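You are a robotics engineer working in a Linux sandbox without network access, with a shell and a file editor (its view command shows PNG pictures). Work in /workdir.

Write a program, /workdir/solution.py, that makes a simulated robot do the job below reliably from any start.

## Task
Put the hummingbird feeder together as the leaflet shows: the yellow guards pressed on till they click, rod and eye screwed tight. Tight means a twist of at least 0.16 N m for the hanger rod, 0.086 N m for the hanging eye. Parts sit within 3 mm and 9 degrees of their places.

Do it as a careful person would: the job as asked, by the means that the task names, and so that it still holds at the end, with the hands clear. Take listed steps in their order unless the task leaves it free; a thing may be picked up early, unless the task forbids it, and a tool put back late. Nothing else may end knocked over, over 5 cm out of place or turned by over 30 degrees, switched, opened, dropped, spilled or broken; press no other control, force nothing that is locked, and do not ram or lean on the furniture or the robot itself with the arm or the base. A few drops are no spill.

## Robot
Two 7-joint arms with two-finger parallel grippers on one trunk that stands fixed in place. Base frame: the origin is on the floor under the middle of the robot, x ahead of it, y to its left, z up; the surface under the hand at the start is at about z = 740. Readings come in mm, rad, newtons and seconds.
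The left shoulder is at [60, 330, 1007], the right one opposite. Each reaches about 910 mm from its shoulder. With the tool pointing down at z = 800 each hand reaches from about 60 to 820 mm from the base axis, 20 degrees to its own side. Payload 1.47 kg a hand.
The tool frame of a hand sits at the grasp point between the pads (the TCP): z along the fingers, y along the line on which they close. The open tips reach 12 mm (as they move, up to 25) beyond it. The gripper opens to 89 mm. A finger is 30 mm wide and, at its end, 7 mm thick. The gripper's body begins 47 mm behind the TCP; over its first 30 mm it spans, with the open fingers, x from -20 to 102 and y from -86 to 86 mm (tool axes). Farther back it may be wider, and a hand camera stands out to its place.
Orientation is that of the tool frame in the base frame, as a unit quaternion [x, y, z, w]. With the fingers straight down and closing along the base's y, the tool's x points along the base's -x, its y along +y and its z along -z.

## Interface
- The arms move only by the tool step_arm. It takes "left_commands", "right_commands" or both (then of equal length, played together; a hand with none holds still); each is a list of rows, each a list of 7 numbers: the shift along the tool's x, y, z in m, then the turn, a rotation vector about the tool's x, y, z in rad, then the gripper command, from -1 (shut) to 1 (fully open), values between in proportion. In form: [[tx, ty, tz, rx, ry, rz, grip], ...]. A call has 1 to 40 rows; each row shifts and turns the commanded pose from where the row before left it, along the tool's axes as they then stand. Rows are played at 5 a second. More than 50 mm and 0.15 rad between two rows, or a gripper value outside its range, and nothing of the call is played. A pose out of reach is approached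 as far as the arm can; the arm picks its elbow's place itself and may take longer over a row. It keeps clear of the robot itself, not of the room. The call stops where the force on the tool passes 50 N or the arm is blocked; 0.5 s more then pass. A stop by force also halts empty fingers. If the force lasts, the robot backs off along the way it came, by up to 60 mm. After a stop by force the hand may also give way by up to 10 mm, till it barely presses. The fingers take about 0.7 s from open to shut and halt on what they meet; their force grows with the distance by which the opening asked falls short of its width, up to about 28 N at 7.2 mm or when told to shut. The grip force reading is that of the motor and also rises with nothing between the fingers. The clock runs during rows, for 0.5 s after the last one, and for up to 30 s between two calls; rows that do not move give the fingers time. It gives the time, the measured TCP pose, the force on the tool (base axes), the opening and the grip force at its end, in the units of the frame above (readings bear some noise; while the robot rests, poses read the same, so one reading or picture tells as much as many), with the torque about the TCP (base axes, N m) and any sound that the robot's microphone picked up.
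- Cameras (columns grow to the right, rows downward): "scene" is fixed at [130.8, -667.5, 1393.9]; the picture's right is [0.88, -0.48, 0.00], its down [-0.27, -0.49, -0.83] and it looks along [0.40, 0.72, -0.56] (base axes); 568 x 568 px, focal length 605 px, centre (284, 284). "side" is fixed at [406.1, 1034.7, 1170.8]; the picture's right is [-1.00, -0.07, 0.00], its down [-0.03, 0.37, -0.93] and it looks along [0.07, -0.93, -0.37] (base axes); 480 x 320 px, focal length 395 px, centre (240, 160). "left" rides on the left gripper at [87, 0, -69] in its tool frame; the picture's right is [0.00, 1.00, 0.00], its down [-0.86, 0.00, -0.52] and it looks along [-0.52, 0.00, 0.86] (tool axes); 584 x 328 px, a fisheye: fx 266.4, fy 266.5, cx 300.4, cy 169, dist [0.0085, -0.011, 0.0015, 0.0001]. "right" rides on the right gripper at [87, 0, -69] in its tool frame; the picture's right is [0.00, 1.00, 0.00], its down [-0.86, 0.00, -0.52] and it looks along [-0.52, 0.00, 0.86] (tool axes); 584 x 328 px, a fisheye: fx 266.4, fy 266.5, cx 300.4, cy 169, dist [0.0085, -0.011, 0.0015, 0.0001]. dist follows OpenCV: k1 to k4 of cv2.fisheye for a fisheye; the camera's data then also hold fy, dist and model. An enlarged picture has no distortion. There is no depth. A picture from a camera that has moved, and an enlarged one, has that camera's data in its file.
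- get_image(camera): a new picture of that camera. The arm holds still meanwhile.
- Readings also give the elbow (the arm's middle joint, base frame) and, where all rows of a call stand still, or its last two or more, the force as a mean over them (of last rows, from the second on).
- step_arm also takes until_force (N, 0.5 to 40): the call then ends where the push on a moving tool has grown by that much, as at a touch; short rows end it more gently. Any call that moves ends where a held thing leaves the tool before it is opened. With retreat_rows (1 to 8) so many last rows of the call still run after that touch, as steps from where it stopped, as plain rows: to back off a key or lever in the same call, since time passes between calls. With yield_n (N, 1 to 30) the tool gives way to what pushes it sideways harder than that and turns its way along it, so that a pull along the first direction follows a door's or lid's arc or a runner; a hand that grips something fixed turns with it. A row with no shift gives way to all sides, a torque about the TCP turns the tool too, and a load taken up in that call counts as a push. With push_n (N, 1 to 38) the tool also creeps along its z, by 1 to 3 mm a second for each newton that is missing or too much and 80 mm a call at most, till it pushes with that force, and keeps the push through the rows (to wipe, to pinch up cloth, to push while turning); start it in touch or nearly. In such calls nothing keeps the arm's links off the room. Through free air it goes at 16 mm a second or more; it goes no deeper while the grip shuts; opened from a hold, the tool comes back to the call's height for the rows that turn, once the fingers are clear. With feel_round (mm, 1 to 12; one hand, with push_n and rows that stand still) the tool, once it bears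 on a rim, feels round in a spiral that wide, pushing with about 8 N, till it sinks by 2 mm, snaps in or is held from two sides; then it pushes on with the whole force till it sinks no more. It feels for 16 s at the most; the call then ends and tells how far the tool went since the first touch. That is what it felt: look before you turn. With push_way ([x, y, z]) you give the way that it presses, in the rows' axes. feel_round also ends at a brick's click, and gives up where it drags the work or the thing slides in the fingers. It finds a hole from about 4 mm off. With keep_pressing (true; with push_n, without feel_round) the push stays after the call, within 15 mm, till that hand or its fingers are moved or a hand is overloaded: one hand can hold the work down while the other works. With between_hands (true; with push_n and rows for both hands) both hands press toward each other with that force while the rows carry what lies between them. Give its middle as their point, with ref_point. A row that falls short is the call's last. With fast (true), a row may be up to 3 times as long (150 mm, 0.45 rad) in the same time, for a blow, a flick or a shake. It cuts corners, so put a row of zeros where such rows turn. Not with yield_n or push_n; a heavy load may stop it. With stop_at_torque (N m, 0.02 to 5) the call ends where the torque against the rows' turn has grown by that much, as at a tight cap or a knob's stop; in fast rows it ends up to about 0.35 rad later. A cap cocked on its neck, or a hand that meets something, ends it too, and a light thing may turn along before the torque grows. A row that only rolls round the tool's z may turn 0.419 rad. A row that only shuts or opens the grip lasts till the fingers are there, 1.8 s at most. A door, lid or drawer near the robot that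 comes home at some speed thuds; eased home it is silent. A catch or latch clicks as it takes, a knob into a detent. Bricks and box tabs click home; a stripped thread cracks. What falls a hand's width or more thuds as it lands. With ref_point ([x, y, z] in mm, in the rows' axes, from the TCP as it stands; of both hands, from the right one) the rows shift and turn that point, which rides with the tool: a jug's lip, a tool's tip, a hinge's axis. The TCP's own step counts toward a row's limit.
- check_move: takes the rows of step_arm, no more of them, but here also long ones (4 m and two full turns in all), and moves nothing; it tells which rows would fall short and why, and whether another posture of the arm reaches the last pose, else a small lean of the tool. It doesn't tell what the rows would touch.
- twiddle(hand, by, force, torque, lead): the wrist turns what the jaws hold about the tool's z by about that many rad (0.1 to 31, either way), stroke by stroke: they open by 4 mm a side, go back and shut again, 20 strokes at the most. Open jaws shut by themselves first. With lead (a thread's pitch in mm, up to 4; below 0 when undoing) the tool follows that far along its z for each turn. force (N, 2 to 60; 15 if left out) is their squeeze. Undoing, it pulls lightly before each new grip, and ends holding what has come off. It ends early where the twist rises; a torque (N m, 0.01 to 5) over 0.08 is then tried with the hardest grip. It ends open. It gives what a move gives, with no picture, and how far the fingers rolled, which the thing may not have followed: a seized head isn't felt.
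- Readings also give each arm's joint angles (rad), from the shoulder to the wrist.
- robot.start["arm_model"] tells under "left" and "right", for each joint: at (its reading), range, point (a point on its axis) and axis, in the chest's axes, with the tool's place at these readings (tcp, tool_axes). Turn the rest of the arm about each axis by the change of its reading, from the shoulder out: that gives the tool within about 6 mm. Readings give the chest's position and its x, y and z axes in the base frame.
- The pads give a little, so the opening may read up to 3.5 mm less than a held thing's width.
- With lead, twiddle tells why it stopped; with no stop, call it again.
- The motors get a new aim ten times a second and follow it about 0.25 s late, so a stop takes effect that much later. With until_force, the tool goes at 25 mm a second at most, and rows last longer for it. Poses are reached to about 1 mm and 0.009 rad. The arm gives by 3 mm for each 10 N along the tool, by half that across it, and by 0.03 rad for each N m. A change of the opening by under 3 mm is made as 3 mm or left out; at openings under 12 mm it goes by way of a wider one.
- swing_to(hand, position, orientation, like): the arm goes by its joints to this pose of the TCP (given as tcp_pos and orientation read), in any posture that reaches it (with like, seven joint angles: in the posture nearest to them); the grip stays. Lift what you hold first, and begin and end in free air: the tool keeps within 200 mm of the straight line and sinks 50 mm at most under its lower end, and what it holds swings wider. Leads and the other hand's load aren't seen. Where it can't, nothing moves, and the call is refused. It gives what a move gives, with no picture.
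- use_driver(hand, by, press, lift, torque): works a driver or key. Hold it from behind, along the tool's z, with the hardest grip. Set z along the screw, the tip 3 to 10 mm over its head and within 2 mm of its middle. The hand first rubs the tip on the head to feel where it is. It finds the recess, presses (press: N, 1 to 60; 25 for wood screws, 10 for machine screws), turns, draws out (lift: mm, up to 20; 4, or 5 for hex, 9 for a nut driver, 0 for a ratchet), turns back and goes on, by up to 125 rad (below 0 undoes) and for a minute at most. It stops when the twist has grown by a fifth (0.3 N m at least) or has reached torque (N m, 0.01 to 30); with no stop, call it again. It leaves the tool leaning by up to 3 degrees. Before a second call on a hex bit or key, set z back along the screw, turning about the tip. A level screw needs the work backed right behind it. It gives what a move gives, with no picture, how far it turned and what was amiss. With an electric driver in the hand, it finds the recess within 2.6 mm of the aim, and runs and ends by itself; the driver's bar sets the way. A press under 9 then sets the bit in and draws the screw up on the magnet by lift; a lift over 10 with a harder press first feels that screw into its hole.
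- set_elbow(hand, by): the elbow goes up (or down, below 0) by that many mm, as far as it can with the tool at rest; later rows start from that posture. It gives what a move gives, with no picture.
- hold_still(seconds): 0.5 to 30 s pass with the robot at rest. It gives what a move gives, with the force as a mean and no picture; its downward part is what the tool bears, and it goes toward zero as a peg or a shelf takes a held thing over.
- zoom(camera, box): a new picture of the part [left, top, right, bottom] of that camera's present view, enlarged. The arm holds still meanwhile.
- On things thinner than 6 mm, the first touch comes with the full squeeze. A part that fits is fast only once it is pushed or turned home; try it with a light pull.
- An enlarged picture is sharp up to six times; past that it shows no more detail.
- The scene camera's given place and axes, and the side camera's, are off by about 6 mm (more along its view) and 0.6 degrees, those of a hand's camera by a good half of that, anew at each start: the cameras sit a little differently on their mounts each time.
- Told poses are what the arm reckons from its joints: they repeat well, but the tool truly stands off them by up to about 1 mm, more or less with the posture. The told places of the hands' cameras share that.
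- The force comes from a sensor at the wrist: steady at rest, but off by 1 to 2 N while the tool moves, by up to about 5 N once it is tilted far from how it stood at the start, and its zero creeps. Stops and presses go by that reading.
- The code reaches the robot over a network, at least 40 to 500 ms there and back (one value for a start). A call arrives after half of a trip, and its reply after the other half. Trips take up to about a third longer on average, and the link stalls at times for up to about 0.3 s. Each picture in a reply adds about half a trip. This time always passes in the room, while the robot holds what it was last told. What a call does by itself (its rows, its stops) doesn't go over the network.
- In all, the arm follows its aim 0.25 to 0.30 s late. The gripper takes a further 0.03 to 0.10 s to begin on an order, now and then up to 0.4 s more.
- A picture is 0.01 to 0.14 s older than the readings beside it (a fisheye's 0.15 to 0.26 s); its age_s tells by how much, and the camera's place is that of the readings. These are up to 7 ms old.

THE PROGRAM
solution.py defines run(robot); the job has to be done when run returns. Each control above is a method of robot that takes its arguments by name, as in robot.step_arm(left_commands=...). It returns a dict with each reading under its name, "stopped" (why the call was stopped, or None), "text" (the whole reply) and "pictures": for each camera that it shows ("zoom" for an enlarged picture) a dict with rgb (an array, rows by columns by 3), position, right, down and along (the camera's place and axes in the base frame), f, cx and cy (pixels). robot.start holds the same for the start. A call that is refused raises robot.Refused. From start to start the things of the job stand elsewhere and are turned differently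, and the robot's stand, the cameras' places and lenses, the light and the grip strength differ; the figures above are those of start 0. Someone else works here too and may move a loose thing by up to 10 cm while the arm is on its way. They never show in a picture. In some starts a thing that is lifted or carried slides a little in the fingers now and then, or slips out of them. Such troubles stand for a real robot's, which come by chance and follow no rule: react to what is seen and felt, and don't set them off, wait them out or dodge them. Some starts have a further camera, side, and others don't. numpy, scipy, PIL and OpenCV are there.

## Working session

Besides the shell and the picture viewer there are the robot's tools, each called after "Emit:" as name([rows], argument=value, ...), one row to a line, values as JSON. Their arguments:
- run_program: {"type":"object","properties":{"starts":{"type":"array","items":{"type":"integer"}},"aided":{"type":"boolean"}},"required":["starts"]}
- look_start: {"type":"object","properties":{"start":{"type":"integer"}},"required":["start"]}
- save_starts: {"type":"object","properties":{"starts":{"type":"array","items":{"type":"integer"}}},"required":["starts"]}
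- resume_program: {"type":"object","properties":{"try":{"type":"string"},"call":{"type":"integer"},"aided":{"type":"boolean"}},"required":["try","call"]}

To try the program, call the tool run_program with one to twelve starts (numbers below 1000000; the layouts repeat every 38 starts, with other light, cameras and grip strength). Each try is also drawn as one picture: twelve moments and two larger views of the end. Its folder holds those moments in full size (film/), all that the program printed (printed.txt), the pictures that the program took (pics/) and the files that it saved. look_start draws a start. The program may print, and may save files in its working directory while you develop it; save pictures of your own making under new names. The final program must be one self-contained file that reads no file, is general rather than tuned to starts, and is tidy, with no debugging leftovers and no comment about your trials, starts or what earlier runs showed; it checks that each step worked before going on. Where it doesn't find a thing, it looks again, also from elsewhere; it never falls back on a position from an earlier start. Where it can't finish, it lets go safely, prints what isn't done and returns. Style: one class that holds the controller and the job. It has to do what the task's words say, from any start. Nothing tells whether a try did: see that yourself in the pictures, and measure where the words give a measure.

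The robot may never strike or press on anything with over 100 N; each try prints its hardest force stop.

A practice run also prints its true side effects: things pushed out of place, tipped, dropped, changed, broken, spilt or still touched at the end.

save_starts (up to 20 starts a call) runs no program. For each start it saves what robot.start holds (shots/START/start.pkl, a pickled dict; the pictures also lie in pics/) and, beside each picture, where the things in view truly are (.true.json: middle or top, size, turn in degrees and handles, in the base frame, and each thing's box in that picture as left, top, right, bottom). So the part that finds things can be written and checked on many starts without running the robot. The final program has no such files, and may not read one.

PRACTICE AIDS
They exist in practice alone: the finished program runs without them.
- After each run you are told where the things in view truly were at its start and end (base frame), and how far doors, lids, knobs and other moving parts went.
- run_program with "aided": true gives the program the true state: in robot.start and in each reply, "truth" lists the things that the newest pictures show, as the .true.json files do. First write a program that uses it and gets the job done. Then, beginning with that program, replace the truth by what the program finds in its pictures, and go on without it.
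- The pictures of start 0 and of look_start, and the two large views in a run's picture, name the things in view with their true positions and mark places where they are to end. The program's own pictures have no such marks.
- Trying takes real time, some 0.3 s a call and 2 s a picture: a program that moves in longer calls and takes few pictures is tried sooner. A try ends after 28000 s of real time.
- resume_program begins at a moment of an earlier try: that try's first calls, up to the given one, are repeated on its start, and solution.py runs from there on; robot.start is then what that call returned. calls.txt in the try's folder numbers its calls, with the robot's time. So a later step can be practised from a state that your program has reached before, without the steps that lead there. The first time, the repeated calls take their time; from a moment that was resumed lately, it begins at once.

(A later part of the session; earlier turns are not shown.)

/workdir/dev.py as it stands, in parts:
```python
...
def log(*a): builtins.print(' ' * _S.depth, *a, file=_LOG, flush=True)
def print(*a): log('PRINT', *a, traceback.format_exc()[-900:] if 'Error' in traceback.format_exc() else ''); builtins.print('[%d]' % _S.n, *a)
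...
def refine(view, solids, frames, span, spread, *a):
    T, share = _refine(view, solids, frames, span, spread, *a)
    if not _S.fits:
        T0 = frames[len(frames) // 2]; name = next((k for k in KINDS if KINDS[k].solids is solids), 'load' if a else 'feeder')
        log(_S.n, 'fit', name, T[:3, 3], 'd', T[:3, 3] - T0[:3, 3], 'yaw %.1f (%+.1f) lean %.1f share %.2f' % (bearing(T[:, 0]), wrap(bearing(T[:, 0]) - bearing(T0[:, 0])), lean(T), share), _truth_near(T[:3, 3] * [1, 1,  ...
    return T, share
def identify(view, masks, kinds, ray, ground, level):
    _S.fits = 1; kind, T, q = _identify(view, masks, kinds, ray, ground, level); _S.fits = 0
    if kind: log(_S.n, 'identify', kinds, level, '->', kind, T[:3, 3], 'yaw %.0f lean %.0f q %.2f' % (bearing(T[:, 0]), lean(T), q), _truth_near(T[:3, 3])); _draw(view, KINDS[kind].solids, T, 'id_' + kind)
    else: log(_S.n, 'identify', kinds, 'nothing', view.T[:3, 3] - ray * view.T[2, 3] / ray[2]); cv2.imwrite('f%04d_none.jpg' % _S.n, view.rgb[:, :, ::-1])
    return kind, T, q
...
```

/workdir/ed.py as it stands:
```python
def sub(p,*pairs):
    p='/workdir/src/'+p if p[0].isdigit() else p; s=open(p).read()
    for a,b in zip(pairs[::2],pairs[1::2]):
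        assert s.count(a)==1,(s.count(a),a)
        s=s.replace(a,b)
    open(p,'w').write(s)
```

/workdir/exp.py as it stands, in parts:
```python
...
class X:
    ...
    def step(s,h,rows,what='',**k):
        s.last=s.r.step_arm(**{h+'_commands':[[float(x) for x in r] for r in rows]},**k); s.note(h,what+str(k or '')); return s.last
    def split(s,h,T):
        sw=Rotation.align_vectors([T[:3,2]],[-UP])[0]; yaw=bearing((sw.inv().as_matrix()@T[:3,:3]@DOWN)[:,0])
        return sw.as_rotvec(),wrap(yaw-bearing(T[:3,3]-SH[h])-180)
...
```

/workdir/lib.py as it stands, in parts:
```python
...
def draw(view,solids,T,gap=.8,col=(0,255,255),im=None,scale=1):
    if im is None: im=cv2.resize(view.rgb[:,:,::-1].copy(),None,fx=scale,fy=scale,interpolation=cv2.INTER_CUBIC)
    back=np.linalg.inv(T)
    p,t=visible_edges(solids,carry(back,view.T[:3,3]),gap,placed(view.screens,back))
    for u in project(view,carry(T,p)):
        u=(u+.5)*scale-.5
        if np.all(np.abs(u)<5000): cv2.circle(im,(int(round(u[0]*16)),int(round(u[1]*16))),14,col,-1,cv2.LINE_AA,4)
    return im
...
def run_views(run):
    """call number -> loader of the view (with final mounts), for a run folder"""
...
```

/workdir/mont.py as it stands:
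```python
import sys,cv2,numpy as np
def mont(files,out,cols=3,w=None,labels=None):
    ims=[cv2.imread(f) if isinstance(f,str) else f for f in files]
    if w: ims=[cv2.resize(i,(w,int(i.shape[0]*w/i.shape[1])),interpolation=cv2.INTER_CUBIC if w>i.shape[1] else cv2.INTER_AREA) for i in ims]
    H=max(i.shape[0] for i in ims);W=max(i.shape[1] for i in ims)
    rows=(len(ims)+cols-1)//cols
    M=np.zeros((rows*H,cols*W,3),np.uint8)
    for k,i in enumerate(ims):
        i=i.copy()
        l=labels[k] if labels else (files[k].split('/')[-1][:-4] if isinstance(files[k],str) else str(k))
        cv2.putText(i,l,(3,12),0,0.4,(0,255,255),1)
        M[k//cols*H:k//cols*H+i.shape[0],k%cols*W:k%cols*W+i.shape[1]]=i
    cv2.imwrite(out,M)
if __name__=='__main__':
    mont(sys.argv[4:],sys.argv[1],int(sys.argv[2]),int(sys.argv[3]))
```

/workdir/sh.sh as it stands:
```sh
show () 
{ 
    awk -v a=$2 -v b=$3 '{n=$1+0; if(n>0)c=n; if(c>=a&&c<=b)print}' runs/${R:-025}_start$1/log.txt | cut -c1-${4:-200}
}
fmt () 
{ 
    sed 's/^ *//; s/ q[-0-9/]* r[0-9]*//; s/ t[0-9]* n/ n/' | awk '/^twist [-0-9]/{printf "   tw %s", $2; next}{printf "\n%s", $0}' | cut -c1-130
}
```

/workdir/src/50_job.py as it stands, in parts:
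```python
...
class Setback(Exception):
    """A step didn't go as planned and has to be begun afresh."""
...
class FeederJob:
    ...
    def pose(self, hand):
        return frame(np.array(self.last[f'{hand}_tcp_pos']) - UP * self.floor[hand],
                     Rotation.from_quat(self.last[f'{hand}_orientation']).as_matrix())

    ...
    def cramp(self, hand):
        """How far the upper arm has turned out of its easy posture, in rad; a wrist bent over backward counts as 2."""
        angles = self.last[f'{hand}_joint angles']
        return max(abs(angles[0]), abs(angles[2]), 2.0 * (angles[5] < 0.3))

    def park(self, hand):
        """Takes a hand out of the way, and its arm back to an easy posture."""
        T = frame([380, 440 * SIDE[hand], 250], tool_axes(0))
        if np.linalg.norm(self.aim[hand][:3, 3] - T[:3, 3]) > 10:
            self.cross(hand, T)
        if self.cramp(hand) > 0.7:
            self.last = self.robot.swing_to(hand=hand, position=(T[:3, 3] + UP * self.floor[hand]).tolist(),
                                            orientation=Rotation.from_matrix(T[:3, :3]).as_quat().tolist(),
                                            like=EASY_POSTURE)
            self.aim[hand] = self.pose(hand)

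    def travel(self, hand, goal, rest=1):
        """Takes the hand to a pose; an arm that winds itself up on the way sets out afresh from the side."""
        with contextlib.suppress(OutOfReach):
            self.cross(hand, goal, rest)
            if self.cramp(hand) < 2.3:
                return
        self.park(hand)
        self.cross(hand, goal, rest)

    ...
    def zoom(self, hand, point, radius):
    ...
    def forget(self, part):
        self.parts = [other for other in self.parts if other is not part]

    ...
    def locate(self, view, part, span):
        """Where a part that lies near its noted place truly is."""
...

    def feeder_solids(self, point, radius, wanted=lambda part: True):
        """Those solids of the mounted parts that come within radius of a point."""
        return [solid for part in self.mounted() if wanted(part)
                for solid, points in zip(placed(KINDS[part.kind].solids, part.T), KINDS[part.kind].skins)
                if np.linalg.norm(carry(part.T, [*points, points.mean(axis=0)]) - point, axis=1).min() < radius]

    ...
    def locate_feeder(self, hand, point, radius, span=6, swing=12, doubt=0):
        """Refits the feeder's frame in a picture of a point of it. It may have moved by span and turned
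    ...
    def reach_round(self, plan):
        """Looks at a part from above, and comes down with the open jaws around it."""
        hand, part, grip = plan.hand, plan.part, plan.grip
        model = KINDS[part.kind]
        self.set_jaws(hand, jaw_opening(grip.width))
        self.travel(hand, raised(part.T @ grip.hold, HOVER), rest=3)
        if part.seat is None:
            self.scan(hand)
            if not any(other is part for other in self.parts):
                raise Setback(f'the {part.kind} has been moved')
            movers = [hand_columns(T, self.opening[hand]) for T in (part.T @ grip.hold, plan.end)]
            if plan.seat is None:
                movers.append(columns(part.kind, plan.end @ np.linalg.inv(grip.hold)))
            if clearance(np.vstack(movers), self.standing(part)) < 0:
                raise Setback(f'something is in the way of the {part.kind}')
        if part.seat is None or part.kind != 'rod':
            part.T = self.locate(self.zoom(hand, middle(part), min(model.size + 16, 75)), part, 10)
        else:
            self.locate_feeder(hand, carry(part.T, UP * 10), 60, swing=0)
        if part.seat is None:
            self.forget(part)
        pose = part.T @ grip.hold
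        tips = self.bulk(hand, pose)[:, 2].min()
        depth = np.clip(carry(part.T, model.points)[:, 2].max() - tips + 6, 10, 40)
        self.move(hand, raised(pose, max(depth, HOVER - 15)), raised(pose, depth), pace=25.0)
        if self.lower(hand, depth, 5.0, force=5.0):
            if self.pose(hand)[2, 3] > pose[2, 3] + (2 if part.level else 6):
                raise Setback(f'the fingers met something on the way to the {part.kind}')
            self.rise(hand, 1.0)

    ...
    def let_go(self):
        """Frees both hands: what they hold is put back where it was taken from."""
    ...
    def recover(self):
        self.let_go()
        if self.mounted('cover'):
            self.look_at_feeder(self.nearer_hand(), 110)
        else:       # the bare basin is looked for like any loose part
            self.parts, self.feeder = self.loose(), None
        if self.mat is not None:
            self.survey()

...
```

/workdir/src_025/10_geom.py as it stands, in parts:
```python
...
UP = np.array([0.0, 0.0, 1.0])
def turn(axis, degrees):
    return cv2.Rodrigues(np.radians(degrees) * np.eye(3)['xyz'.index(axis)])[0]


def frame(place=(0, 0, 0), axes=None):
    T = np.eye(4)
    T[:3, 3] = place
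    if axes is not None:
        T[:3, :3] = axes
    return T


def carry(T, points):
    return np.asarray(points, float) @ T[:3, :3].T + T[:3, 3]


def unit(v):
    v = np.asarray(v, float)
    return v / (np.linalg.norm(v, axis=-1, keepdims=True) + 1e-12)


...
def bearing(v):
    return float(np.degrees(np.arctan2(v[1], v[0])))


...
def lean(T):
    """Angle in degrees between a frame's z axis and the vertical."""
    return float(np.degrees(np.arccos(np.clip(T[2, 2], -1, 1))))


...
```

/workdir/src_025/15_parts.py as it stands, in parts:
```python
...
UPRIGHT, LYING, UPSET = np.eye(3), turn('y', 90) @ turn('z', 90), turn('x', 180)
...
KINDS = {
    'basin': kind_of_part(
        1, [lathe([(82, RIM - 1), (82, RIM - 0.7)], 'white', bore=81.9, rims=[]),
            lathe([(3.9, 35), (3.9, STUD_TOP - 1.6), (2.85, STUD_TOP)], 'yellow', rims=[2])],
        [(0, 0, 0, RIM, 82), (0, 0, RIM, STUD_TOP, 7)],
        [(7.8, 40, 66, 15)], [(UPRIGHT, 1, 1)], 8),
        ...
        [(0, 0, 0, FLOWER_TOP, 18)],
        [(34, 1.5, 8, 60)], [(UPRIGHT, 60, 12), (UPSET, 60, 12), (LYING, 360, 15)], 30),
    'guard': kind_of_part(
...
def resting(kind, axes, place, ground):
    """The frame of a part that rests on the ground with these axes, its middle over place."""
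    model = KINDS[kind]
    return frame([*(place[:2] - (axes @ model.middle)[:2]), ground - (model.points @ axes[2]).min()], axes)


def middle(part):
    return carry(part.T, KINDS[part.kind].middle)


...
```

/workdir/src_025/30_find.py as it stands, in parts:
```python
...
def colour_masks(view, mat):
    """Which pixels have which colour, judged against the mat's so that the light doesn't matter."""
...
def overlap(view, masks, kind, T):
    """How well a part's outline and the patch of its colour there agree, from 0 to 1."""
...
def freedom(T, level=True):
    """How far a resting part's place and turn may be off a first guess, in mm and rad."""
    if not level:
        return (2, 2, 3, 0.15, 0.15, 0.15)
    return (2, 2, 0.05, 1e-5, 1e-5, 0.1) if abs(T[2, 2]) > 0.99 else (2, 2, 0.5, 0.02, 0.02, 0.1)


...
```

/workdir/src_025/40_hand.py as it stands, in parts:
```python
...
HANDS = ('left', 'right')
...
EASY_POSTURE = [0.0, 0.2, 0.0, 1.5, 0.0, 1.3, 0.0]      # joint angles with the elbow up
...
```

```bash
cd /workdir; d=runs/025_start128; python3 mont.py v/a.png 4 400 $d/f0038_id_flower.jpg $d/f0119_id_flower.jpg $d/f0203_flower.jpg $d/f0250_id_flower.jpg $d/f0256_flower.jpg $d/f0265_id_flower.jpg $d/f0285_id_flower.jpg $d/f0376_flower.jpg; cat src/20_cam.py; sed -n 60,202p src/10_geom.py
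```

```text
# ---------------------------------------------------------------- pictures

def camera_axes(picture):
    return Rotation.from_matrix(np.array([picture['right'], picture['down'], picture['along']], float).T).as_matrix()


def make_view(picture, place, mount):
    """A picture with its camera, which is told to be at place. mount is the camera's true frame
    within its told one, or None while that isn't known."""
    told = frame(place, camera_axes(picture))
    return Record(rgb=np.asarray(picture['rgb']), told=told, T=told if mount is None else told @ mount,
                  f=picture['f'], centre=np.array([picture['cx'], picture['cy']], float) - 0.5,
                  dist=picture.get('dist'), rough=mount is None, tone=None, screens=[])


def project(view, points, T=None):
    T = view.T if T is None else T
    q = (np.asarray(points, float) - T[:3, 3]) @ T[:3, :3]
    if view.dist is None:
        return view.centre + view.f * q[..., :2] / np.maximum(q[..., 2:], 1e-3)
    r = np.linalg.norm(q[..., :2], axis=-1, keepdims=True) + 1e-9
    a = np.arctan2(r, q[..., 2:])
    return view.centre + view.f * a * np.polyval([*view.dist[::-1], 1], a * a) * q[..., :2] / r


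def sight(view, pixels):
    """Unit rays through pixels, in the base frame."""
    q = (np.asarray(pixels, float) - view.centre) / view.f
    r = np.linalg.norm(q, axis=-1, keepdims=True) + 1e-9
    a = np.arctan(r) if view.dist is None else r / np.polyval([*view.dist[::-1], 1], r * r)
    return np.concatenate([np.sin(a) * q / r, np.cos(a)], axis=-1) @ view.T[:3, :3].T


def on_level(view, pixels, z):
    ray = sight(view, pixels)
    return view.T[:3, 3] + ray * (z - view.T[2, 3]) / np.minimum(ray[..., 2:], -1e-3)


def in_picture(view, pixels, border=2):
    height, width = view.rgb.shape[:2]
    return np.all((pixels >= border) & (pixels <= np.array([width, height]) - 1 - border), axis=-1)


def all_pixels(view):
    return np.dstack(np.indices(view.rgb.shape[:2])[::-1])


def sample(image, pixels):
    flat = np.asarray(pixels, np.float32).reshape(-1, 2)
    rows = -(-len(flat) // 1000)
    grid = np.resize(flat, (rows, 1000, 2))
    out = cv2.remap(image, grid, None, cv2.INTER_LINEAR, borderMode=cv2.BORDER_REPLICATE)
    return out.reshape(rows * 1000, -1)[:len(flat)].reshape(*np.shape(pixels)[:-1], -1)


def tone(view):
    """The picture as smoothed log colour, in which a change of hue counts for more than a shadow."""
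    if view.tone is None:
        logs = np.log(cv2.GaussianBlur(view.rgb.astype(np.float32), (0, 0), 1.0) + 25)
        grey = logs.mean(axis=2, keepdims=True)
        view.tone = 2 * logs - 1.3 * grey
    return view.tone


def edge_normals(view, points, tangents):
    pixels = project(view, points)
    along = unit(project(view, points + 0.1 * tangents) - pixels)
    return pixels, np.stack([-along[:, 1], along[:, 0]], 1)


def nearest_edges(view, pixels, normals, span):
    """Along each normal, the offset in pixels of the best edge within span, and its strength."""
    offsets = np.arange(-int(span) - 2, int(span) + 3)
    line = sample(tone(view), pixels[:, None] + normals[:, None] * offsets[None, :, None])
    slope = np.linalg.norm(line[:, 2:] - line[:, :-2], axis=2)
    before, here, after = slope[:, :-2], slope[:, 1:-1], slope[:, 2:]
    offsets = offsets[2:-2]
    merit = ((here >= before) & (here > after)) * np.sqrt(here) * np.exp(-(offsets / span) ** 2 * 1.5)
    best = merit.argmax(axis=1)
    before, here, after, merit = (a[np.arange(len(best)), best] for a in (before, here, after, merit))
    fraction = np.clip(0.5 * (before - after) / np.minimum(before - 2 * here + after, -1e-9), -0.5, 0.5)
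    return offsets[best] + fraction, here * (merit > 0) * in_picture(view, pixels, span)


def edge_fit(views, place, guess, spread, spans=(1.6, 1.0, 0.6, 0.4), gap=1.2):
    """Refines the parameters guess so that a model's edges fall on those in the pictures.
    place(parameters, view) gives the solids, their frame and the camera's frame; spread is how far
    each parameter may be off; spans are the search widths in mm. Gives the parameters and the
    share of the edges that were met."""
    x, spread = np.array(guess, float), np.array(spread, float)
    steps = np.diag(spread * 1e-3)
    share = 0.0
    for stage, span in enumerate(spans):
        if stage in (0, len(spans) - 2):
            models = []
            for view in views:
                solids, T, camera = place(x, view)
                back = np.linalg.inv(T)
                models.append(visible_edges(solids, carry(back, camera[:3, 3]), gap, placed(view.screens, back)))
        for _ in range(3):
            rows, misses, weights, met = [], [], [], []
            for view, (points, tangents) in zip(views, models):
                if len(points) < 8:
                    continue
                _, T, camera = place(x, view)
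                seen = Record(**{**vars(view), 'T': camera, 'tone': tone(view)})
                pixels, normals = edge_normals(seen, carry(T, points), tangents @ T[:3, :3].T)
                scale = view.f / np.linalg.norm(carry(T, points).mean(axis=0) - camera[:3, 3])
                width = max(2.0, span * scale)
                offset, strength = nearest_edges(seen, pixels, normals, width)
                moved = [place(x + step, view) for step in steps]
                rows.append(np.stack([((project(view, carry(M, points), C) - pixels) * normals).sum(axis=1)
                                      for _, M, C in moved], 1) / (1e-3 * scale))
                misses.append(offset / scale)
                weights.append(np.clip(strength / 0.15, 0, 1) ** 2 / (1 + (offset / (0.4 * width)) ** 2) ** 2)
                met.append(((np.abs(offset) < max(1.0, 0.3 * scale)) & (strength > 0.035))[in_picture(view, pixels)])
            if not rows:
                return x, 0.0
            J, miss, weight = np.vstack(rows), np.concatenate(misses), np.concatenate(weights)
            x = x + spread * np.linalg.solve(J.T @ (J * weight[:, None]) + np.eye(len(x)),
                                             J.T @ (miss * weight) - (x - guess) / spread)
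            met = np.concatenate(met)
            share = float(met.sum() / max(len(met), 8))
    return x, share


def edge_field(view, shrink):
    """Edge direction (as a doubled angle) times a saturating strength, in a shrunken picture."""
    small = cv2.resize(tone(view), None, fx=shrink, fy=shrink, interpolation=cv2.INTER_AREA)
    gx, gy = (cv2.Sobel(small, cv2.CV_32F, dx, 1 - dx) / 4 for dx in (1, 0))
    field = np.dstack([(gx * gx - gy * gy).sum(axis=2), 2 * (gx * gy).sum(axis=2)])
    field /= (gx * gx + gy * gy).sum(axis=2, keepdims=True) + 0.07 ** 2
    return cv2.GaussianBlur(field, (0, 0), 0.8)


def edge_search(view, solids, frames, span, grain=0.45, normal=UP, gap=1.5):
    """Slides the model's edges over the picture, by up to span mm from each of the frames and across
    normal. Gives (score, frame) for each, the best first."""
    scale = view.f / np.linalg.norm(frames[0][:3, 3] - view.T[:3, 3])
    shrink = min(1.0, 1 / (scale * grain))
    reach = int(np.ceil(span * scale * shrink))
    field = cv2.copyMakeBorder(edge_field(view, shrink), *[reach] * 4, cv2.BORDER_CONSTANT)
    found = []
    for T in frames:
        back = np.linalg.inv(T)
        points, tangents = visible_edges(solids, carry(back, view.T[:3, 3]), gap, placed(view.screens, back))
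        points = carry(T, points)
        pixels, normals = edge_normals(view, points, tangents @ T[:3, :3].T)
        seen = in_picture(view, pixels, 2 / shrink)
        if seen.sum() < 12:
            found.append((0.0, T))
            continue
        cells = np.round((pixels[seen] + 0.5) * shrink - 0.5).astype(int)
        (nx, ny), low, high = normals[seen].T, cells.min(axis=0), cells.max(axis=0)
        stencil = np.zeros((*(high - low + 1)[::-1], 2), np.float32)
        np.add.at(stencil, tuple((cells - low).T[::-1]), np.stack([nx * nx - ny * ny, 2 * nx * ny], 1))
        window = field[low[1]:high[1] + 2 * reach + 1, low[0]:high[0] + 2 * reach + 1]
        _, score, _, where = cv2.minMaxLoc(cv2.matchTemplate(window, stencil, cv2.TM_CCORR))
        middle = points[seen].mean(axis=0)
        ray = sight(view, project(view, middle) + (np.array(where) - reach) / shrink)
        shift = view.T[:3, 3] + ray * ((middle - view.T[:3, 3]) @ normal) / (ray @ normal) - middle
        found.append((score / (seen.sum() + 8), frame(T[:3, 3] + shift, T[:3, :3])))
    return sorted(found, key=lambda pair: -pair[0])


def raised(T, height):
    return shifted(T, UP * height)


def swung(T, centre, degrees):
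    """A frame turned about the vertical through centre."""
    return frame(centre, turn('z', degrees)) @ frame(-centre) @ T


# ---------------------------------------------------------------- solids

def lathe(profile, colour=None, bore=0.0, T=np.eye(4), rims=None, petals=0.0):
    """A solid of revolution: (radius, height) pairs going up. rims lists those that are sharp; with
    petals, its outline is six arcs whose middles lie that far from the axis."""
    return Record(form='lathe', colour=colour, profile=np.array(profile, float), bore=bore, T=T, petals=petals,
                  rims=range(len(profile)) if rims is None else rims)


def block(low, high, colour=None, T=np.eye(4)):
    return Record(form='block', colour=colour, low=np.array(low, float), high=np.array(high, float), T=T)


def ring(radius, wire, colour, T):
    return Record(form='ring', colour=colour, radius=radius, wire=wire, T=T)


def spokes(count):
    a = np.linspace(0, 2 * np.pi, count, endpoint=False)
    return a, np.stack([np.cos(a), np.sin(a), 0 * a], 1)


def scalloped(radius, petals, angle):
    off = (angle + np.pi / 6) % (np.pi / 3) - np.pi / 6
    return petals * np.cos(off) + np.sqrt(np.maximum((radius - petals) ** 2 - (petals * np.sin(off)) ** 2, 0))


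def placed(solids, T):
    return [Record(**{**vars(solid), 'T': T @ solid.T}) for solid in solids]


def inside(solids, points):
    hit = np.zeros(points.shape[:-1], bool)
    for solid in solids:
        q = (points - solid.T[:3, 3]) @ solid.T[:3, :3]
        r = np.hypot(q[..., 0], q[..., 1])
        if solid.form == 'block':
            hit |= np.all((q > solid.low) & (q < solid.high), axis=-1)
        elif solid.form == 'ring':
            hit |= np.hypot(r - solid.radius, q[..., 2]) < 0.9 * solid.wire
        else:
            outer = np.interp(q[..., 2], solid.profile[:, 1], solid.profile[:, 0], left=-1, right=-1)
            if solid.petals:
                outer = (outer > 0) * scalloped(outer, solid.petals, np.arctan2(q[..., 1], q[..., 0]))
            hit |= (r < outer) & (r >= solid.bore)
    return hit


def skin(solid):
    """Points spread over a solid's surface."""
    if solid.form == 'block':
        ticks = [np.linspace(a, b, 2 + int((b - a) / 6)) for a, b in zip(solid.low, solid.high)]
        return carry(solid.T, list(itertools.product(*ticks)))
    a, radial = spokes(36)
    if solid.form == 'ring':
        levels = [(solid.radius + solid.wire * x, solid.wire * z) for x, z, _ in spokes(4)[1]]
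    else:
        levels = np.vstack([np.linspace(p, q, 2 + int((q[1] - p[1]) / 6))
                            for p, q in zip(solid.profile[:-1], solid.profile[1:])])
    petals = getattr(solid, 'petals', 0)
    return carry(solid.T, np.vstack([radial * (scalloped(r, petals, a)[:, None] if petals else r) + UP * z
                                     for r, z in levels]))


def solid_edges(solid, eye, gap):
    """Sharp edges and outlines of one solid seen from eye (its own frame): points, tangents, and a
    point just off each edge that lies in a neighbouring solid if the edge is only a seam."""
    out = []
    if solid.form == 'ring':
        _, radial = spokes(int(2 * np.pi * solid.radius / gap))
        along = np.cross(UP, radial)
        across = solid.wire * unit(np.cross(along, eye - solid.radius * radial))
        return [(p, along, p, p) for p in (solid.radius * radial + across, solid.radius * radial - across)]
    if solid.form == 'block':
        for a, b, c in ((0, 1, 2), (1, 2, 0), (2, 0, 1)):
            n = max(2, int((solid.high[a] - solid.low[a]) / gap))
            for sb, sc in itertools.product((-1, 1), repeat=2):
                p = np.zeros((n, 3))
                p[:, a] = np.linspace(solid.low[a] + 0.7, solid.high[a] - 0.7, n)
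                p[:, b] = solid.high[b] if sb > 0 else solid.low[b]
                p[:, c] = solid.high[c] if sc > 0 else solid.low[c]
                off = 0.3 * (sb * np.eye(3)[b] - sc * np.eye(3)[c])
                out.append((p, np.tile(np.eye(3)[a], (n, 1)), p + off, p - off))
        return out
    profile = solid.profile
    rims = [(*profile[i], 1) for i in solid.rims if profile[i, 0] > 0]
    if solid.bore:
        rims += [(solid.bore, profile[0, 1], -1), (solid.bore, profile[-1, 1], -1)]
    for r, z, side in rims:
        a, radial = spokes(int(np.clip(2 * np.pi * r / gap, 12, 120)))
        p = radial * (scalloped(r, solid.petals, a)[:, None] if solid.petals and side > 0 else r) + UP * z
        beside = p + 0.3 * side * radial + UP * (-0.1 if z == profile[-1, 1] else 0.1)
        out.append((p, unit(np.roll(p, -1, axis=0) - np.roll(p, 1, axis=0)), beside, beside))
    for (r0, z0), (r1, z1) in zip(profile[:-1], profile[1:]):
        if z1 - z0 < 1.5 or solid.petals:
            continue
        cosine = (r0 + (r1 - r0) / (z1 - z0) * (eye[2] - z0)) / (np.hypot(eye[0], eye[1]) + 1e-9)
        if abs(cosine) >= 1:
            continue
        u = np.linspace(0, 1, max(2, int((z1 - z0) / gap)) + 2)[1:-1, None]
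        for a in np.arctan2(eye[1], eye[0]) + np.array([-1, 1]) * np.arccos(cosine):
            radial = np.array([np.cos(a), np.sin(a), 0])
            low, high = radial * r0 + UP * z0, radial * r1 + UP * z1
            p = low + u * (high - low)
            out.append((p, np.tile(unit(high - low), (len(p), 1)), p + 0.3 * radial, p + 0.3 * radial))
    return out


def hidden(solids, points, eye):
    """Which points have a solid between them and the eye."""
    toward = unit(eye - points)
    hit = inside(solids, points[:, None] + toward[:, None] * np.geomspace(0.5, 110, 44)[None, :, None]).any(axis=1)
    for solid in solids:
        if solid.form == 'lathe':       # the samples above can pass through a thin plate
            axis = solid.T[:3, 2]
            run = (solid.profile[:, 1].mean() - (points - solid.T[:3, 3]) @ axis) / (toward @ axis + 1e-9)
            hit |= (run > 3) & inside([solid], points + run[:, None] * toward)
    return hit


def visible_edges(solids, eye, gap, screens=()):
    """Points and tangents of the edges that show from eye; screens are further solids in the way."""
    pieces = []
    for solid in solids:
        for p, t, a, b in solid_edges(solid, (eye - solid.T[:3, 3]) @ solid.T[:3, :3], gap):
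            pieces.append(np.hstack([carry(solid.T, p), t @ solid.T[:3, :3].T,
                                     carry(solid.T, a), carry(solid.T, b)]))
    p, t, a, b = np.split(np.vstack(pieces), 4, axis=1)
    keep = ~(inside(solids, a) | inside(solids, b))
    p, t = p[keep], t[keep]
    keep = ~hidden(list(solids) + list(screens), p, eye)
    return p[keep], t[keep]
```

View /workdir/v/a.png

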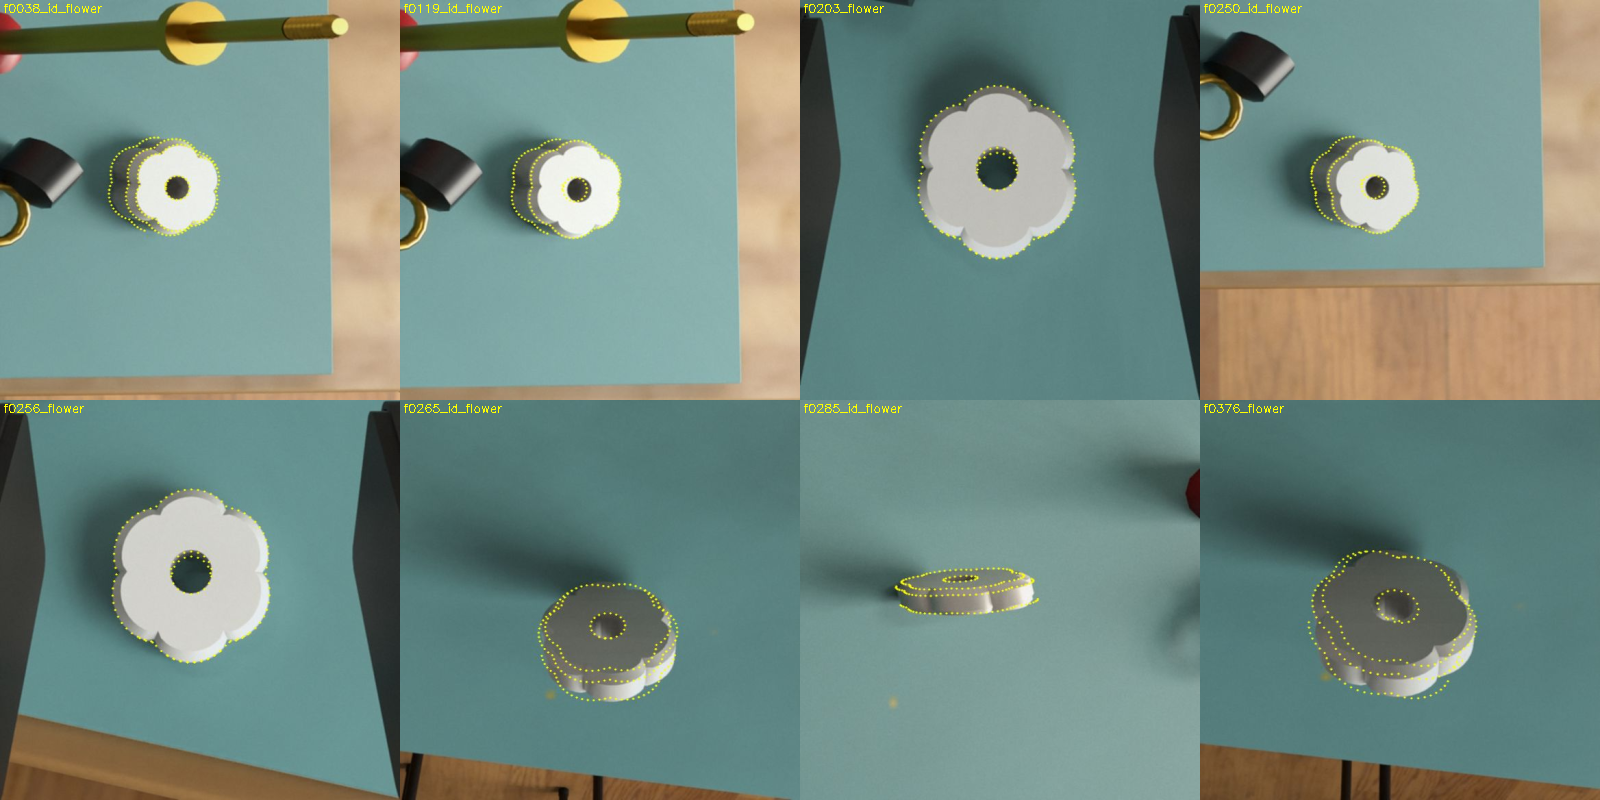

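```bash
cd /workdir; grep -h "identify.*-> \(flower\|guard\|moat\).* lean 1[5-8][0-9] q 0.[3-9]" runs/*/log.txt | cut -c1-200 | head -20; echo; grep -l "t1[5-8][0-9] z" runs/*/log.txt; grep -h "identify.*t1[5-8][0-9] z" runs/*/log.txt | cut -c1-200 | head; cat > /tmp/f1.py <<'E'
from lib import *
get=run_views('025_start128')
st=pickle.load(open('/workdir/runs/025_start128/state09.pkl','rb'))[1]
for n,P in ((119,[425,-439,5]),(250,[385,-434,5]),(92,[516,-432,5]),(89,[745,-248,5]),(203,[425,-439,5])):
    v=get(n,'right'); m=colour_masks(v,st['mat_colour']['right']); m['table']=np.ones(m['red'].shape,bool)
    model=KINDS['flower']; ray=unit(np.array(P)-v.T[:3,3])
    for att in (UPRIGHT,UPSET):
        fr=[resting('flower',turn('z',y)@att,np.array(P,float),0) for y in range(0,60,12)]
        T,s=refine(v,model.solids,fr,20,freedom(fr[0]))
        print(n,T[:3,3].round(1),'share %.2f overlap %.2f'%(s,overlap(v,m,'flower',T)))
E
PYTHONPATH=$PYTHONPATH:/workdir python3 /tmp/f1.py
```

```text
   21 identify ['guard'] True -> guard [ 741.88 -351.03   14.11] yaw -0 lean 180 q 0.64 guard [748.0, -355.0] y177.0 t0 z[ 0. 14.]
   18 identify ['guard'] True -> guard [665.54 -59.26  14.11] yaw -0 lean 180 q 0.67 guard [669.0, -57.0] y161.0 t0 z[ 0. 14.]
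   14 identify ['flower'] False -> flower [ 758.75 -417.66    3.4 ] yaw 4 lean 171 q 0.33 flower [760.0, -419.0] y95.0 t14 z[-6. 12.]
   76 identify ['moat', 'rod'] True -> moat [ 795.15 -317.73   24.  ] yaw 0 lean 180 q 0.70 moat [795.0, -315.0] y-100.0 t0 z[ 0. 24.]
   20 identify ['guard'] True -> guard [ 735.07 -183.51   14.11] yaw -0 lean 180 q 0.61 guard [728.0, -183.0] y165.0 t0 z[ 0. 14.]
   23 identify ['guard'] True -> guard [ 372.01 -100.21   14.11] yaw -0 lean 180 q 0.72 guard [368.0, -101.0] y78.0 t0 z[ 0. 14.]
   23 identify ['guard'] True -> guard [ 371.97 -100.18   14.11] yaw 0 lean 180 q 0.70 guard [368.0, -101.0] y78.0 t0 z[ 0. 14.]
   119 identify ['flower'] True -> flower [ 423.57 -441.88    9.4 ] yaw -5 lean 180 q 0.38 flower [425.0, -439.0] y-96.0 t0 z[ 0. 10.]
   119 identify ['flower'] True -> flower [ 423.57 -441.88    9.4 ] yaw -5 lean 180 q 0.38 flower [425.0, -439.0] y-96.0 t0 z[ 0. 10.]
    250 identify ['flower'] True -> flower [ 382.91 -436.8     9.4 ] yaw 12 lean 180 q 0.40 flower [385.0, -434.0] y-79.0 t0 z[ 0. 10.]
    250 identify ['flower'] True -> flower [ 382.91 -436.8     9.4 ] yaw 12 lean 180 q 0.40 flower [385.0, -434.0] y-79.0 t0 z[ 0. 10.]

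119 [ 424.2 -442.2    0. ] share 0.39 overlap 0.79
119 [ 424.3 -440.9    9.4] share 0.53 overlap 0.81
250 [ 385.  -433.2    0. ] share 0.54 overlap 0.92
250 [ 384.9 -433.2    9.4] share 0.85 overlap 0.92
92 [ 515.7 -433.     0. ] share 0.51 overlap 0.85
92 [ 515.9 -432.3    9.4] share 0.57 overlap 0.86
89 [ 744.5 -247.3    0. ] share 0.75 overlap 0.90
89 [ 743.6 -247.3    9.4] share 0.62 overlap 0.90
203 [ 424.2 -437.4    0. ] share 0.84 overlap 0.91
203 [ 424.1 -437.6    9.4] share 0.92 overlap 0.92
```

```bash
cd /workdir; cat > /tmp/f2.py <<'E'
from lib import *
import sys
from multiprocessing import Pool
def one(run):
    out=[]
    try: get=run_views(run)
    except Exception as e: return out
    L=open('/workdir/runs/%s/log.txt'%run).read().split('\n'); inpick=False
    for i,l in enumerate(L):
        if '> pick' in l: inpick=True
        elif '> put_on' in l or '> set_down' in l or '====' in l or 'Setback' in l: inpick=False
        m=re.match(r' *(\d+) fit (flower|guard|moat) \[([^\]]*)\].* yaw ([-\d.]+) .*lean ([\d.]+) share ([\d.]+)',l)
        if m and inpick and (float(m[5])<1 or float(m[5])>179):
            n,kind=int(m[1]),m[2]; P=np.array(m[3].split(),float)
            try: v=get(n)
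            except Exception: continue
            model=KINDS[kind]; s=[]
            for att in (UPRIGHT,UPSET):
                fr=[resting(kind,turn('z',float(m[4])+y)@att,P,0) for y in ((0,) if kind!='flower' else range(-12,13,4))]
                s.append(refine(v,model.solids,fr,10,freedom(fr[0]))[1])
            out.append((kind,run,n,float(m[6]),*s))
    return out
runs=[os.path.basename(d) for d in sorted(glob.glob('/workdir/runs/02[25]_start*'))]
R=sum(Pool(4).map(one,runs),[])
for k in ('flower','guard','moat'):
    A=np.array([r[3:] for r in R if r[0]==k]); print(k,len(A),'top pct',np.percentile(A[:,1],[0,2,10,50]).round(2),'under',np.percentile(A[:,2],[0,50,90,100]).round(2),'diff',np.percentile(A[:,2]-A[:,1],[50,90,98,100]).round(2))
    for r in sorted((r for r in R if r[0]==k),key=lambda r:r[4])[:6]: print('   ',r[1:3],np.round(r[3:],2))
E
nproc; time PYTHONPATH=$PYTHONPATH:/workdir python3 /tmp/f2.py
```

```text
2
flower 99 top pct [0.78 0.79 0.83 0.88] under [0.54 0.69 0.75 0.93] diff [-0.19 -0.12 -0.06 -0.01]
    ('025_start127', 246) [0.79 0.78 0.56]
    ('025_start129', 184) [0.85 0.78 0.63]
    ('022_start29', 257) [0.79 0.79 0.65]
    ('025_start131', 174) [0.87 0.8  0.7 ]
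    ('025_start135', 188) [0.8  0.8  0.69]
    ('022_start26', 183) [0.81 0.81 0.62]
guard 101 top pct [0.95 0.98 0.98 0.99] under [0.73 0.87 0.93 0.97] diff [-0.13 -0.06 -0.03 -0.02]
    ('025_start122', 320) [0.96 0.95 0.88]
    ('025_start135', 284) [0.96 0.96 0.74]
    ('022_start2', 294) [0.98 0.98 0.86]
    ('022_start28', 292) [0.97 0.98 0.84]
    ('022_start29', 313) [0.98 0.98 0.78]
    ('022_start4', 299) [0.98 0.98 0.81]
moat 25 top pct [0.66 0.69 0.73 0.9 ] under [0.64 0.76 0.96 0.97] diff [-0.08 -0.01 -0.01 -0.01]
    ('022_start37', 707) [0.69 0.66 0.64]
    ('025_start133', 651) [0.72 0.72 0.67]
    ('025_start129', 615) [0.8  0.72 0.67]
    ('022_start7', 619) [0.62 0.74 0.67]
    ('022_start2', 682) [0.96 0.76 0.71]
    ('025_start127', 742) [0.7  0.77 0.69]
real	0m10.057s
user	0m17.972s
sys	0m0.983s
```

```bash
cd /workdir; cat > /tmp/e1.py <<'E'
from ed import sub
sub('50_job.py', '''        """Takes a hand out of the way, and its arm back to an easy posture."""
''','''        """Takes a hand out of the way and, unless it carries something, its arm back to an easy posture."""
''',
'''        if self.cramp(hand) > 0.7:
            self.last = self.robot.swing_to(hand=hand, position=(T[:3, 3] + UP * self.floor[hand]).tolist(),
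                                            orientation=Rotation.from_matrix(T[:3, :3]).as_quat().tolist(),
                                            like=EASY_POSTURE)
            self.aim[hand] = self.pose(hand)
''','''        if self.cramp(hand) > 0.7 and not self.held[hand]:
            with contextlib.suppress(self.robot.Refused):
                self.last = self.robot.swing_to(hand=hand, position=(T[:3, 3] + UP * self.floor[hand]).tolist(),
                                                orientation=Rotation.from_matrix(T[:3, :3]).as_quat().tolist(),
                                                like=EASY_POSTURE)
            self.aim[hand] = self.pose(hand)
''',
'''            if self.cramp(hand) < 2.3:
                return''','''            if self.cramp(hand) < 2.3 or self.held[hand]:
                return''',
'''    def feeder_solids(self''','''    def check_side(self, view, part):
        """Looks from close by whether a part that can lie on its top lies the way up that was noted."""
        model, upset = KINDS[part.kind], part.T[2, 2] < 0
        if part.level and abs(part.T[2, 2]) > 0.99 and any(rest[0] is UPSET for rest in model.rests):
            over = part.T @ frame(2 * UP * model.middle[2], UPSET)
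            top, underside = (refine(view, model.solids, [T], 4, freedom(T))[1]
                              for T in ((over, part.T) if upset else (part.T, over)))
            if (underside > top + 0.15) != upset:
                part.T = over
                raise Setback(f'the {part.kind} lies the other way up')

    def feeder_solids(self''',
'''            part.T = self.locate(self.zoom(hand, middle(part), min(model.size + 16, 75)), part, 10)
        else:
            self.locate_feeder(hand, carry(part.T, UP * 10), 60, swing=0)
        if part.seat is None:
            self.forget(part)
''','''            view = self.zoom(hand, middle(part), min(model.size + 16, 75))
            part.T = self.locate(view, part, 10)
            if part.seat is None:
                self.check_side(view, part)
                self.forget(part)
        else:
            self.locate_feeder(hand, carry(part.T, UP * 10), 60, swing=0)
''',
'''        try:
            self.let_go()
            for hand in HANDS:
                self.park(hand)
        except self.troubles as setback:
            print(f'The hands could not be cleared: {setback}.')
''','''        for step, *details in [(self.let_go,)] + [(self.park, hand) for hand in HANDS]:
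            try:
                step(*details)
            except self.troubles as setback:
                print(f'Setback while clearing the hands: {setback}.')
''')
sub('15_parts.py','''[(UPRIGHT, 60, 12), (UPSET, 60, 12), (LYING, 360, 15)], 30),''','''[(UPRIGHT, 60, 12), (UPSET, 60, 12), (LYING, 360, 15), (turn('y', 90), 360, 15)], 30),''')
E
PYTHONPATH=$PYTHONPATH:/workdir python3 /tmp/e1.py; cat > /tmp/f1.py <<'E'
from lib import *
get=run_views('025_start128')
st=pickle.load(open('/workdir/runs/025_start128/state09.pkl','rb'))[1]
ims=[]
for n in (265,273,285,390,396,448,376):
    v=get(n); m=colour_masks(v,st['mat_colour']['right']); m['table']=np.ones(m['red'].shape,bool)
    ray=unit(np.array([442,-239,17])-v.T[:3,3])
    k,T,q=identify(v,m,['flower'],ray,[(0,UPRIGHT)],True)
    print(n,T[:3,3].round(1),lean(T),bearing(T[:,2]),q, refine(v,KINDS['flower'].solids,[T],5,freedom(T))[1])
    cv2.imwrite('v/t%d.png'%n,draw(v,KINDS['flower'].solids,T)); ims.append('v/t%d.png'%n)
os.system('python3 mont.py v/a.png 4 400 '+' '.join(ims))
E
PYTHONPATH=$PYTHONPATH:/workdir python3 /tmp/f1.py; . ./sh.sh; show 124 488 512 200
```

```text
  488 R t708 n2  [548.6   1.1 167.1] e [0.3 0.3 0.2] y169 q44/-12/-139 r1668 F [-1.1  0.4 -0.6] Mz 0.01 w 38.0 
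        twist 0.010
  489 R t710 n1  [548.6   1.2 167. ] e [0.3 0.4 0.1] y169 q44/-12/-139 r1674 F [-0.8  0.6 -0.5] Mz 0.0 w 17.6 
  490 R t711 n2  [548.9   1.4 166.9] e [0.6 0.6 3.5] y169 q44/-12/-139 r1681 F [-3.1 -0.8  5.6] Mz 0.01 w 17.6 
  491 R t712 n22 {'stop_at_torque': 0.06} [548.9   0.2 167.2] e [ 0.6 -0.6  4.8] y-91 q47/-16/-109 r1691 F [-1.3 -0.3  0.2] Mz 0.02 w 17.6 stopped in row 4 (right hand): the torque grew by the amount 
  492 R t714 n2  [549.1   0.3 167.2] e [0.2 0.1 3.5] y138 q47/-16/-109 r1699 F [-3.2 -1.8  6. ] Mz 0.04 w 17.6 
  493 R t716 n5 {'stop_at_torque': 0.06} [549.2   1.  167.6] e [0.3 0.8 4. ] y118 q48/-18/-91 r1715 F [-4.4 -1.9  6.6] Mz 0.03 w 17.6 
  494 R t716 n1  [549.2   0.7 167.5] e [0.3 0.5 0.9] y118 q48/-18/-91 r1725 F [-2.6  0.   2.1] Mz 0.03 w 17.6 
  495 R t718 n2  [548.9   0.8 167.4] e [0.  0.6 4.3] y118 q49/-18/-90 r1732 F [-3.6 -1.3  6.7] Mz 0.01 w 17.6 
  496 R t725 n18 {'stop_at_torque': 0.06} [550.8   2.5 169.4] e [1.9 2.3 7. ] y-91 q76/-56/105 r1786 F [1.  3.4 7.6] Mz 0.04 w 17.6 
  497 R t726 n1  [550.8   1.7 169.4] e [1.9 1.5 4. ] y-91 q76/-56/105 r1793 F [0.6 2.6 3.9] Mz 0.02 w 17.6 
  498 R t727 n1  [550.8   1.5 169.4] e [1.9 1.3 4. ] y-91 q76/-55/105 r1804 F [-0.5  0.7 -0.2] Mz 0.02 w 38.4 
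  499 R t730 n12  [549.2   0.9 166.7] e [0.3 0.7 1.3] y169 q42/-10/-138 r1811 F [-0.2 -0.2 -0.3] Mz 0.01 w 38.4 
  500 R t732 n4  [549.2   0.9 167.6] e [ 0.3 -0.2  0.8] y169 q42/-10/-138 r1813 F [-0.5  0.  -0.4] Mz 0.02 w 38.4 
  501 fit feeder [553.69   7.09  -0.  ] d [4.83 5.98 0.  ] yaw 39.2 (-0.0) lean 0.0 share 0.22 cover [555.0, 9.0] y109.0 t0 z[36. 60.] | basin [556.0, 9.0] y-109.0 t0 z[ 0. 68.] | rod [556.0, 9.0] y-1
 PRINT Setback: the feeder is not where it was. 
 > recover
  > let_go
   502 L t733 n1  [381.6 439.5 250.5] e [ 1.6 -0.5  0.5] y0 q-8/-9/-15 r1816 F [ 0.1  0.  -0.4] Mz 0.0 w 38.4 
   503 R t734 n1  [548.9   1.4 167.5] e [0.  0.3 0.7] y169 q42/-10/-138 r1817 F [-0.7  0.1 -0.3] Mz 0.0 w 50.4 
   504 R t736 n4  [548.5   1.4 208.2] e [-0.4  0.3  1.4] y169 q42/-9/-138 r1818 F [-0.7  0.3  0. ] Mz 0.0 w 50.4 
  > look_at_feeder right 110
   505 R t742 n30  [440.7 -58.  233.4] e [ 0.9 -0.   1.6] y0 q53/-11/69 r1824 F [-0.7 -0.1 -0.2] Mz 0.04 w 50.4 
   506 R t744 n3  [440.7 -57.9 233.3] e [0.9 0.1 1.5] y0 q53/-11/69 r1825 F [-0.7 -0.1 -0.2] Mz 0.04 w 50.4 
   507 R t745 n4  [439.7 -58.6 231.3] e [-0.1 -0.6 -0.5] y0 q53/-11/69 r1826 F [-0.4 -0.1 -0.3] Mz 0.06 w 50.4 
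   508 fit feeder [555.69   8.05  -0.  ] d [ 6.83  6.94 -0.  ] yaw 18.6 (-20.5) lean 0.0 share 0.70 basin [556.0, 9.0] y-109.0 t0 z[ 0. 68.] | rod [556.0, 9.0] y-1.0 t0 z[ 62. 191.] | cover [555.0, 9.
  > survey
   509 R t755 n1  [439.7 -58.6 231.3] e [-0.1 -0.6 -0.5] y0 q53/-11/69 r1843 F [-0.4 -0.1 -0.1] Mz 0.04 w 88.8 
   510 R t758 n8  [ 521.  -229.3  231.8] e [ 0.1 -0.2  0. ] y0 q46/-32/42 r1845 F [-0.6 -0.3 -0. ] Mz 0.02 w 88.8 
   > scan right
   512 L t759 n1  [381.7 439.4 250.5] e [ 1.7 -0.6  0.5] y0 q-8/-9/-15 r1847 F [ 0.1  0.3 -0.3] Mz -0.01 w 88.8 Traceback (most recent call last):
  File "/tmp/f1.py", line 6, in <module>
    v=get(n); m=colour_masks(v,st['mat_colour']['right']); m['table']=np.ones(m['red'].shape,bool)
  File "/workdir/lib.py", line 24, in get
    f=files[n]; p=json.load(open(f)); p['rgb']=cv2.imread(f[:-4]+'png')[:,:,::-1].copy(); p['position']=np.array(p['position'])
      ~~~~~^^^
KeyError: 265
```

View /workdir/v/a.png

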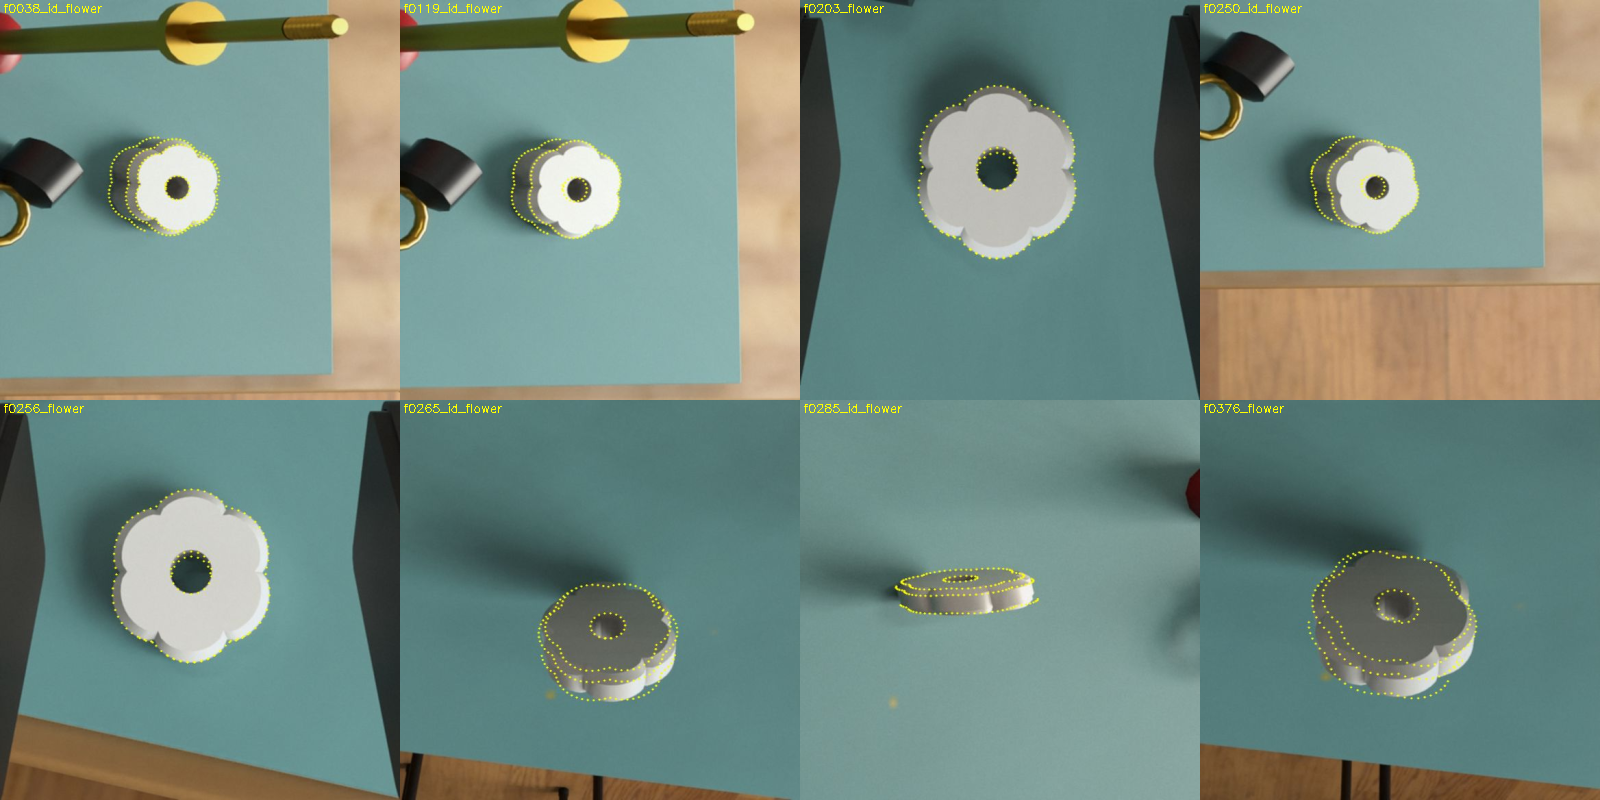

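```bash
cd /workdir; grep -c -i refus runs/025_start128/calls.txt; sed -n '260,266p' runs/025_start128/calls.txt; sed -i "s/v=get(n); m=/v=get(n-5,'right'); m=/" /tmp/f1.py; rm v/a.png; PYTHONPATH=$PYTHONPATH:/workdir python3 /tmp/f1.py
```

```text
0
260 449.0 s zoom
261 450.7 s step_arm
262 452.3 s step_arm
263 455.5 s step_arm
264 455.7 s zoom
265 458.3 s step_arm
266 460.7 s step_arm
265 [ 440.1 -238.    18. ] 90.0873745489674 15.685785068118465 0.3104762393444491 0.484304932735426
273 [ 437.7 -239.8   18. ] 90.15458729403771 14.243385045177385 0.48134307734155407 0.624390243902439
285 [ 436.1 -243.5   16.9] 90.10650707682898 -2.0227665951736964 0.05481763005780346 0.255
390 [ 437.9 -239.3   18. ] 90.17261174531511 14.273085639433178 0.4752653947842662 0.6146341463414634
396 [ 437.5 -239.4   18. ] 90.34354450344726 14.303797121210232 0.5039420879957819 0.6683168316831684
448 [ 437.3 -239.7   18. ] 90.3448859339804 14.325136150761853 0.5061553666529472 0.6831683168316832
376 [ 440.2 -237.8   18. ] 90.0840509679002 16.110326641314884 0.24324075353316052 0.45652173913043476
```

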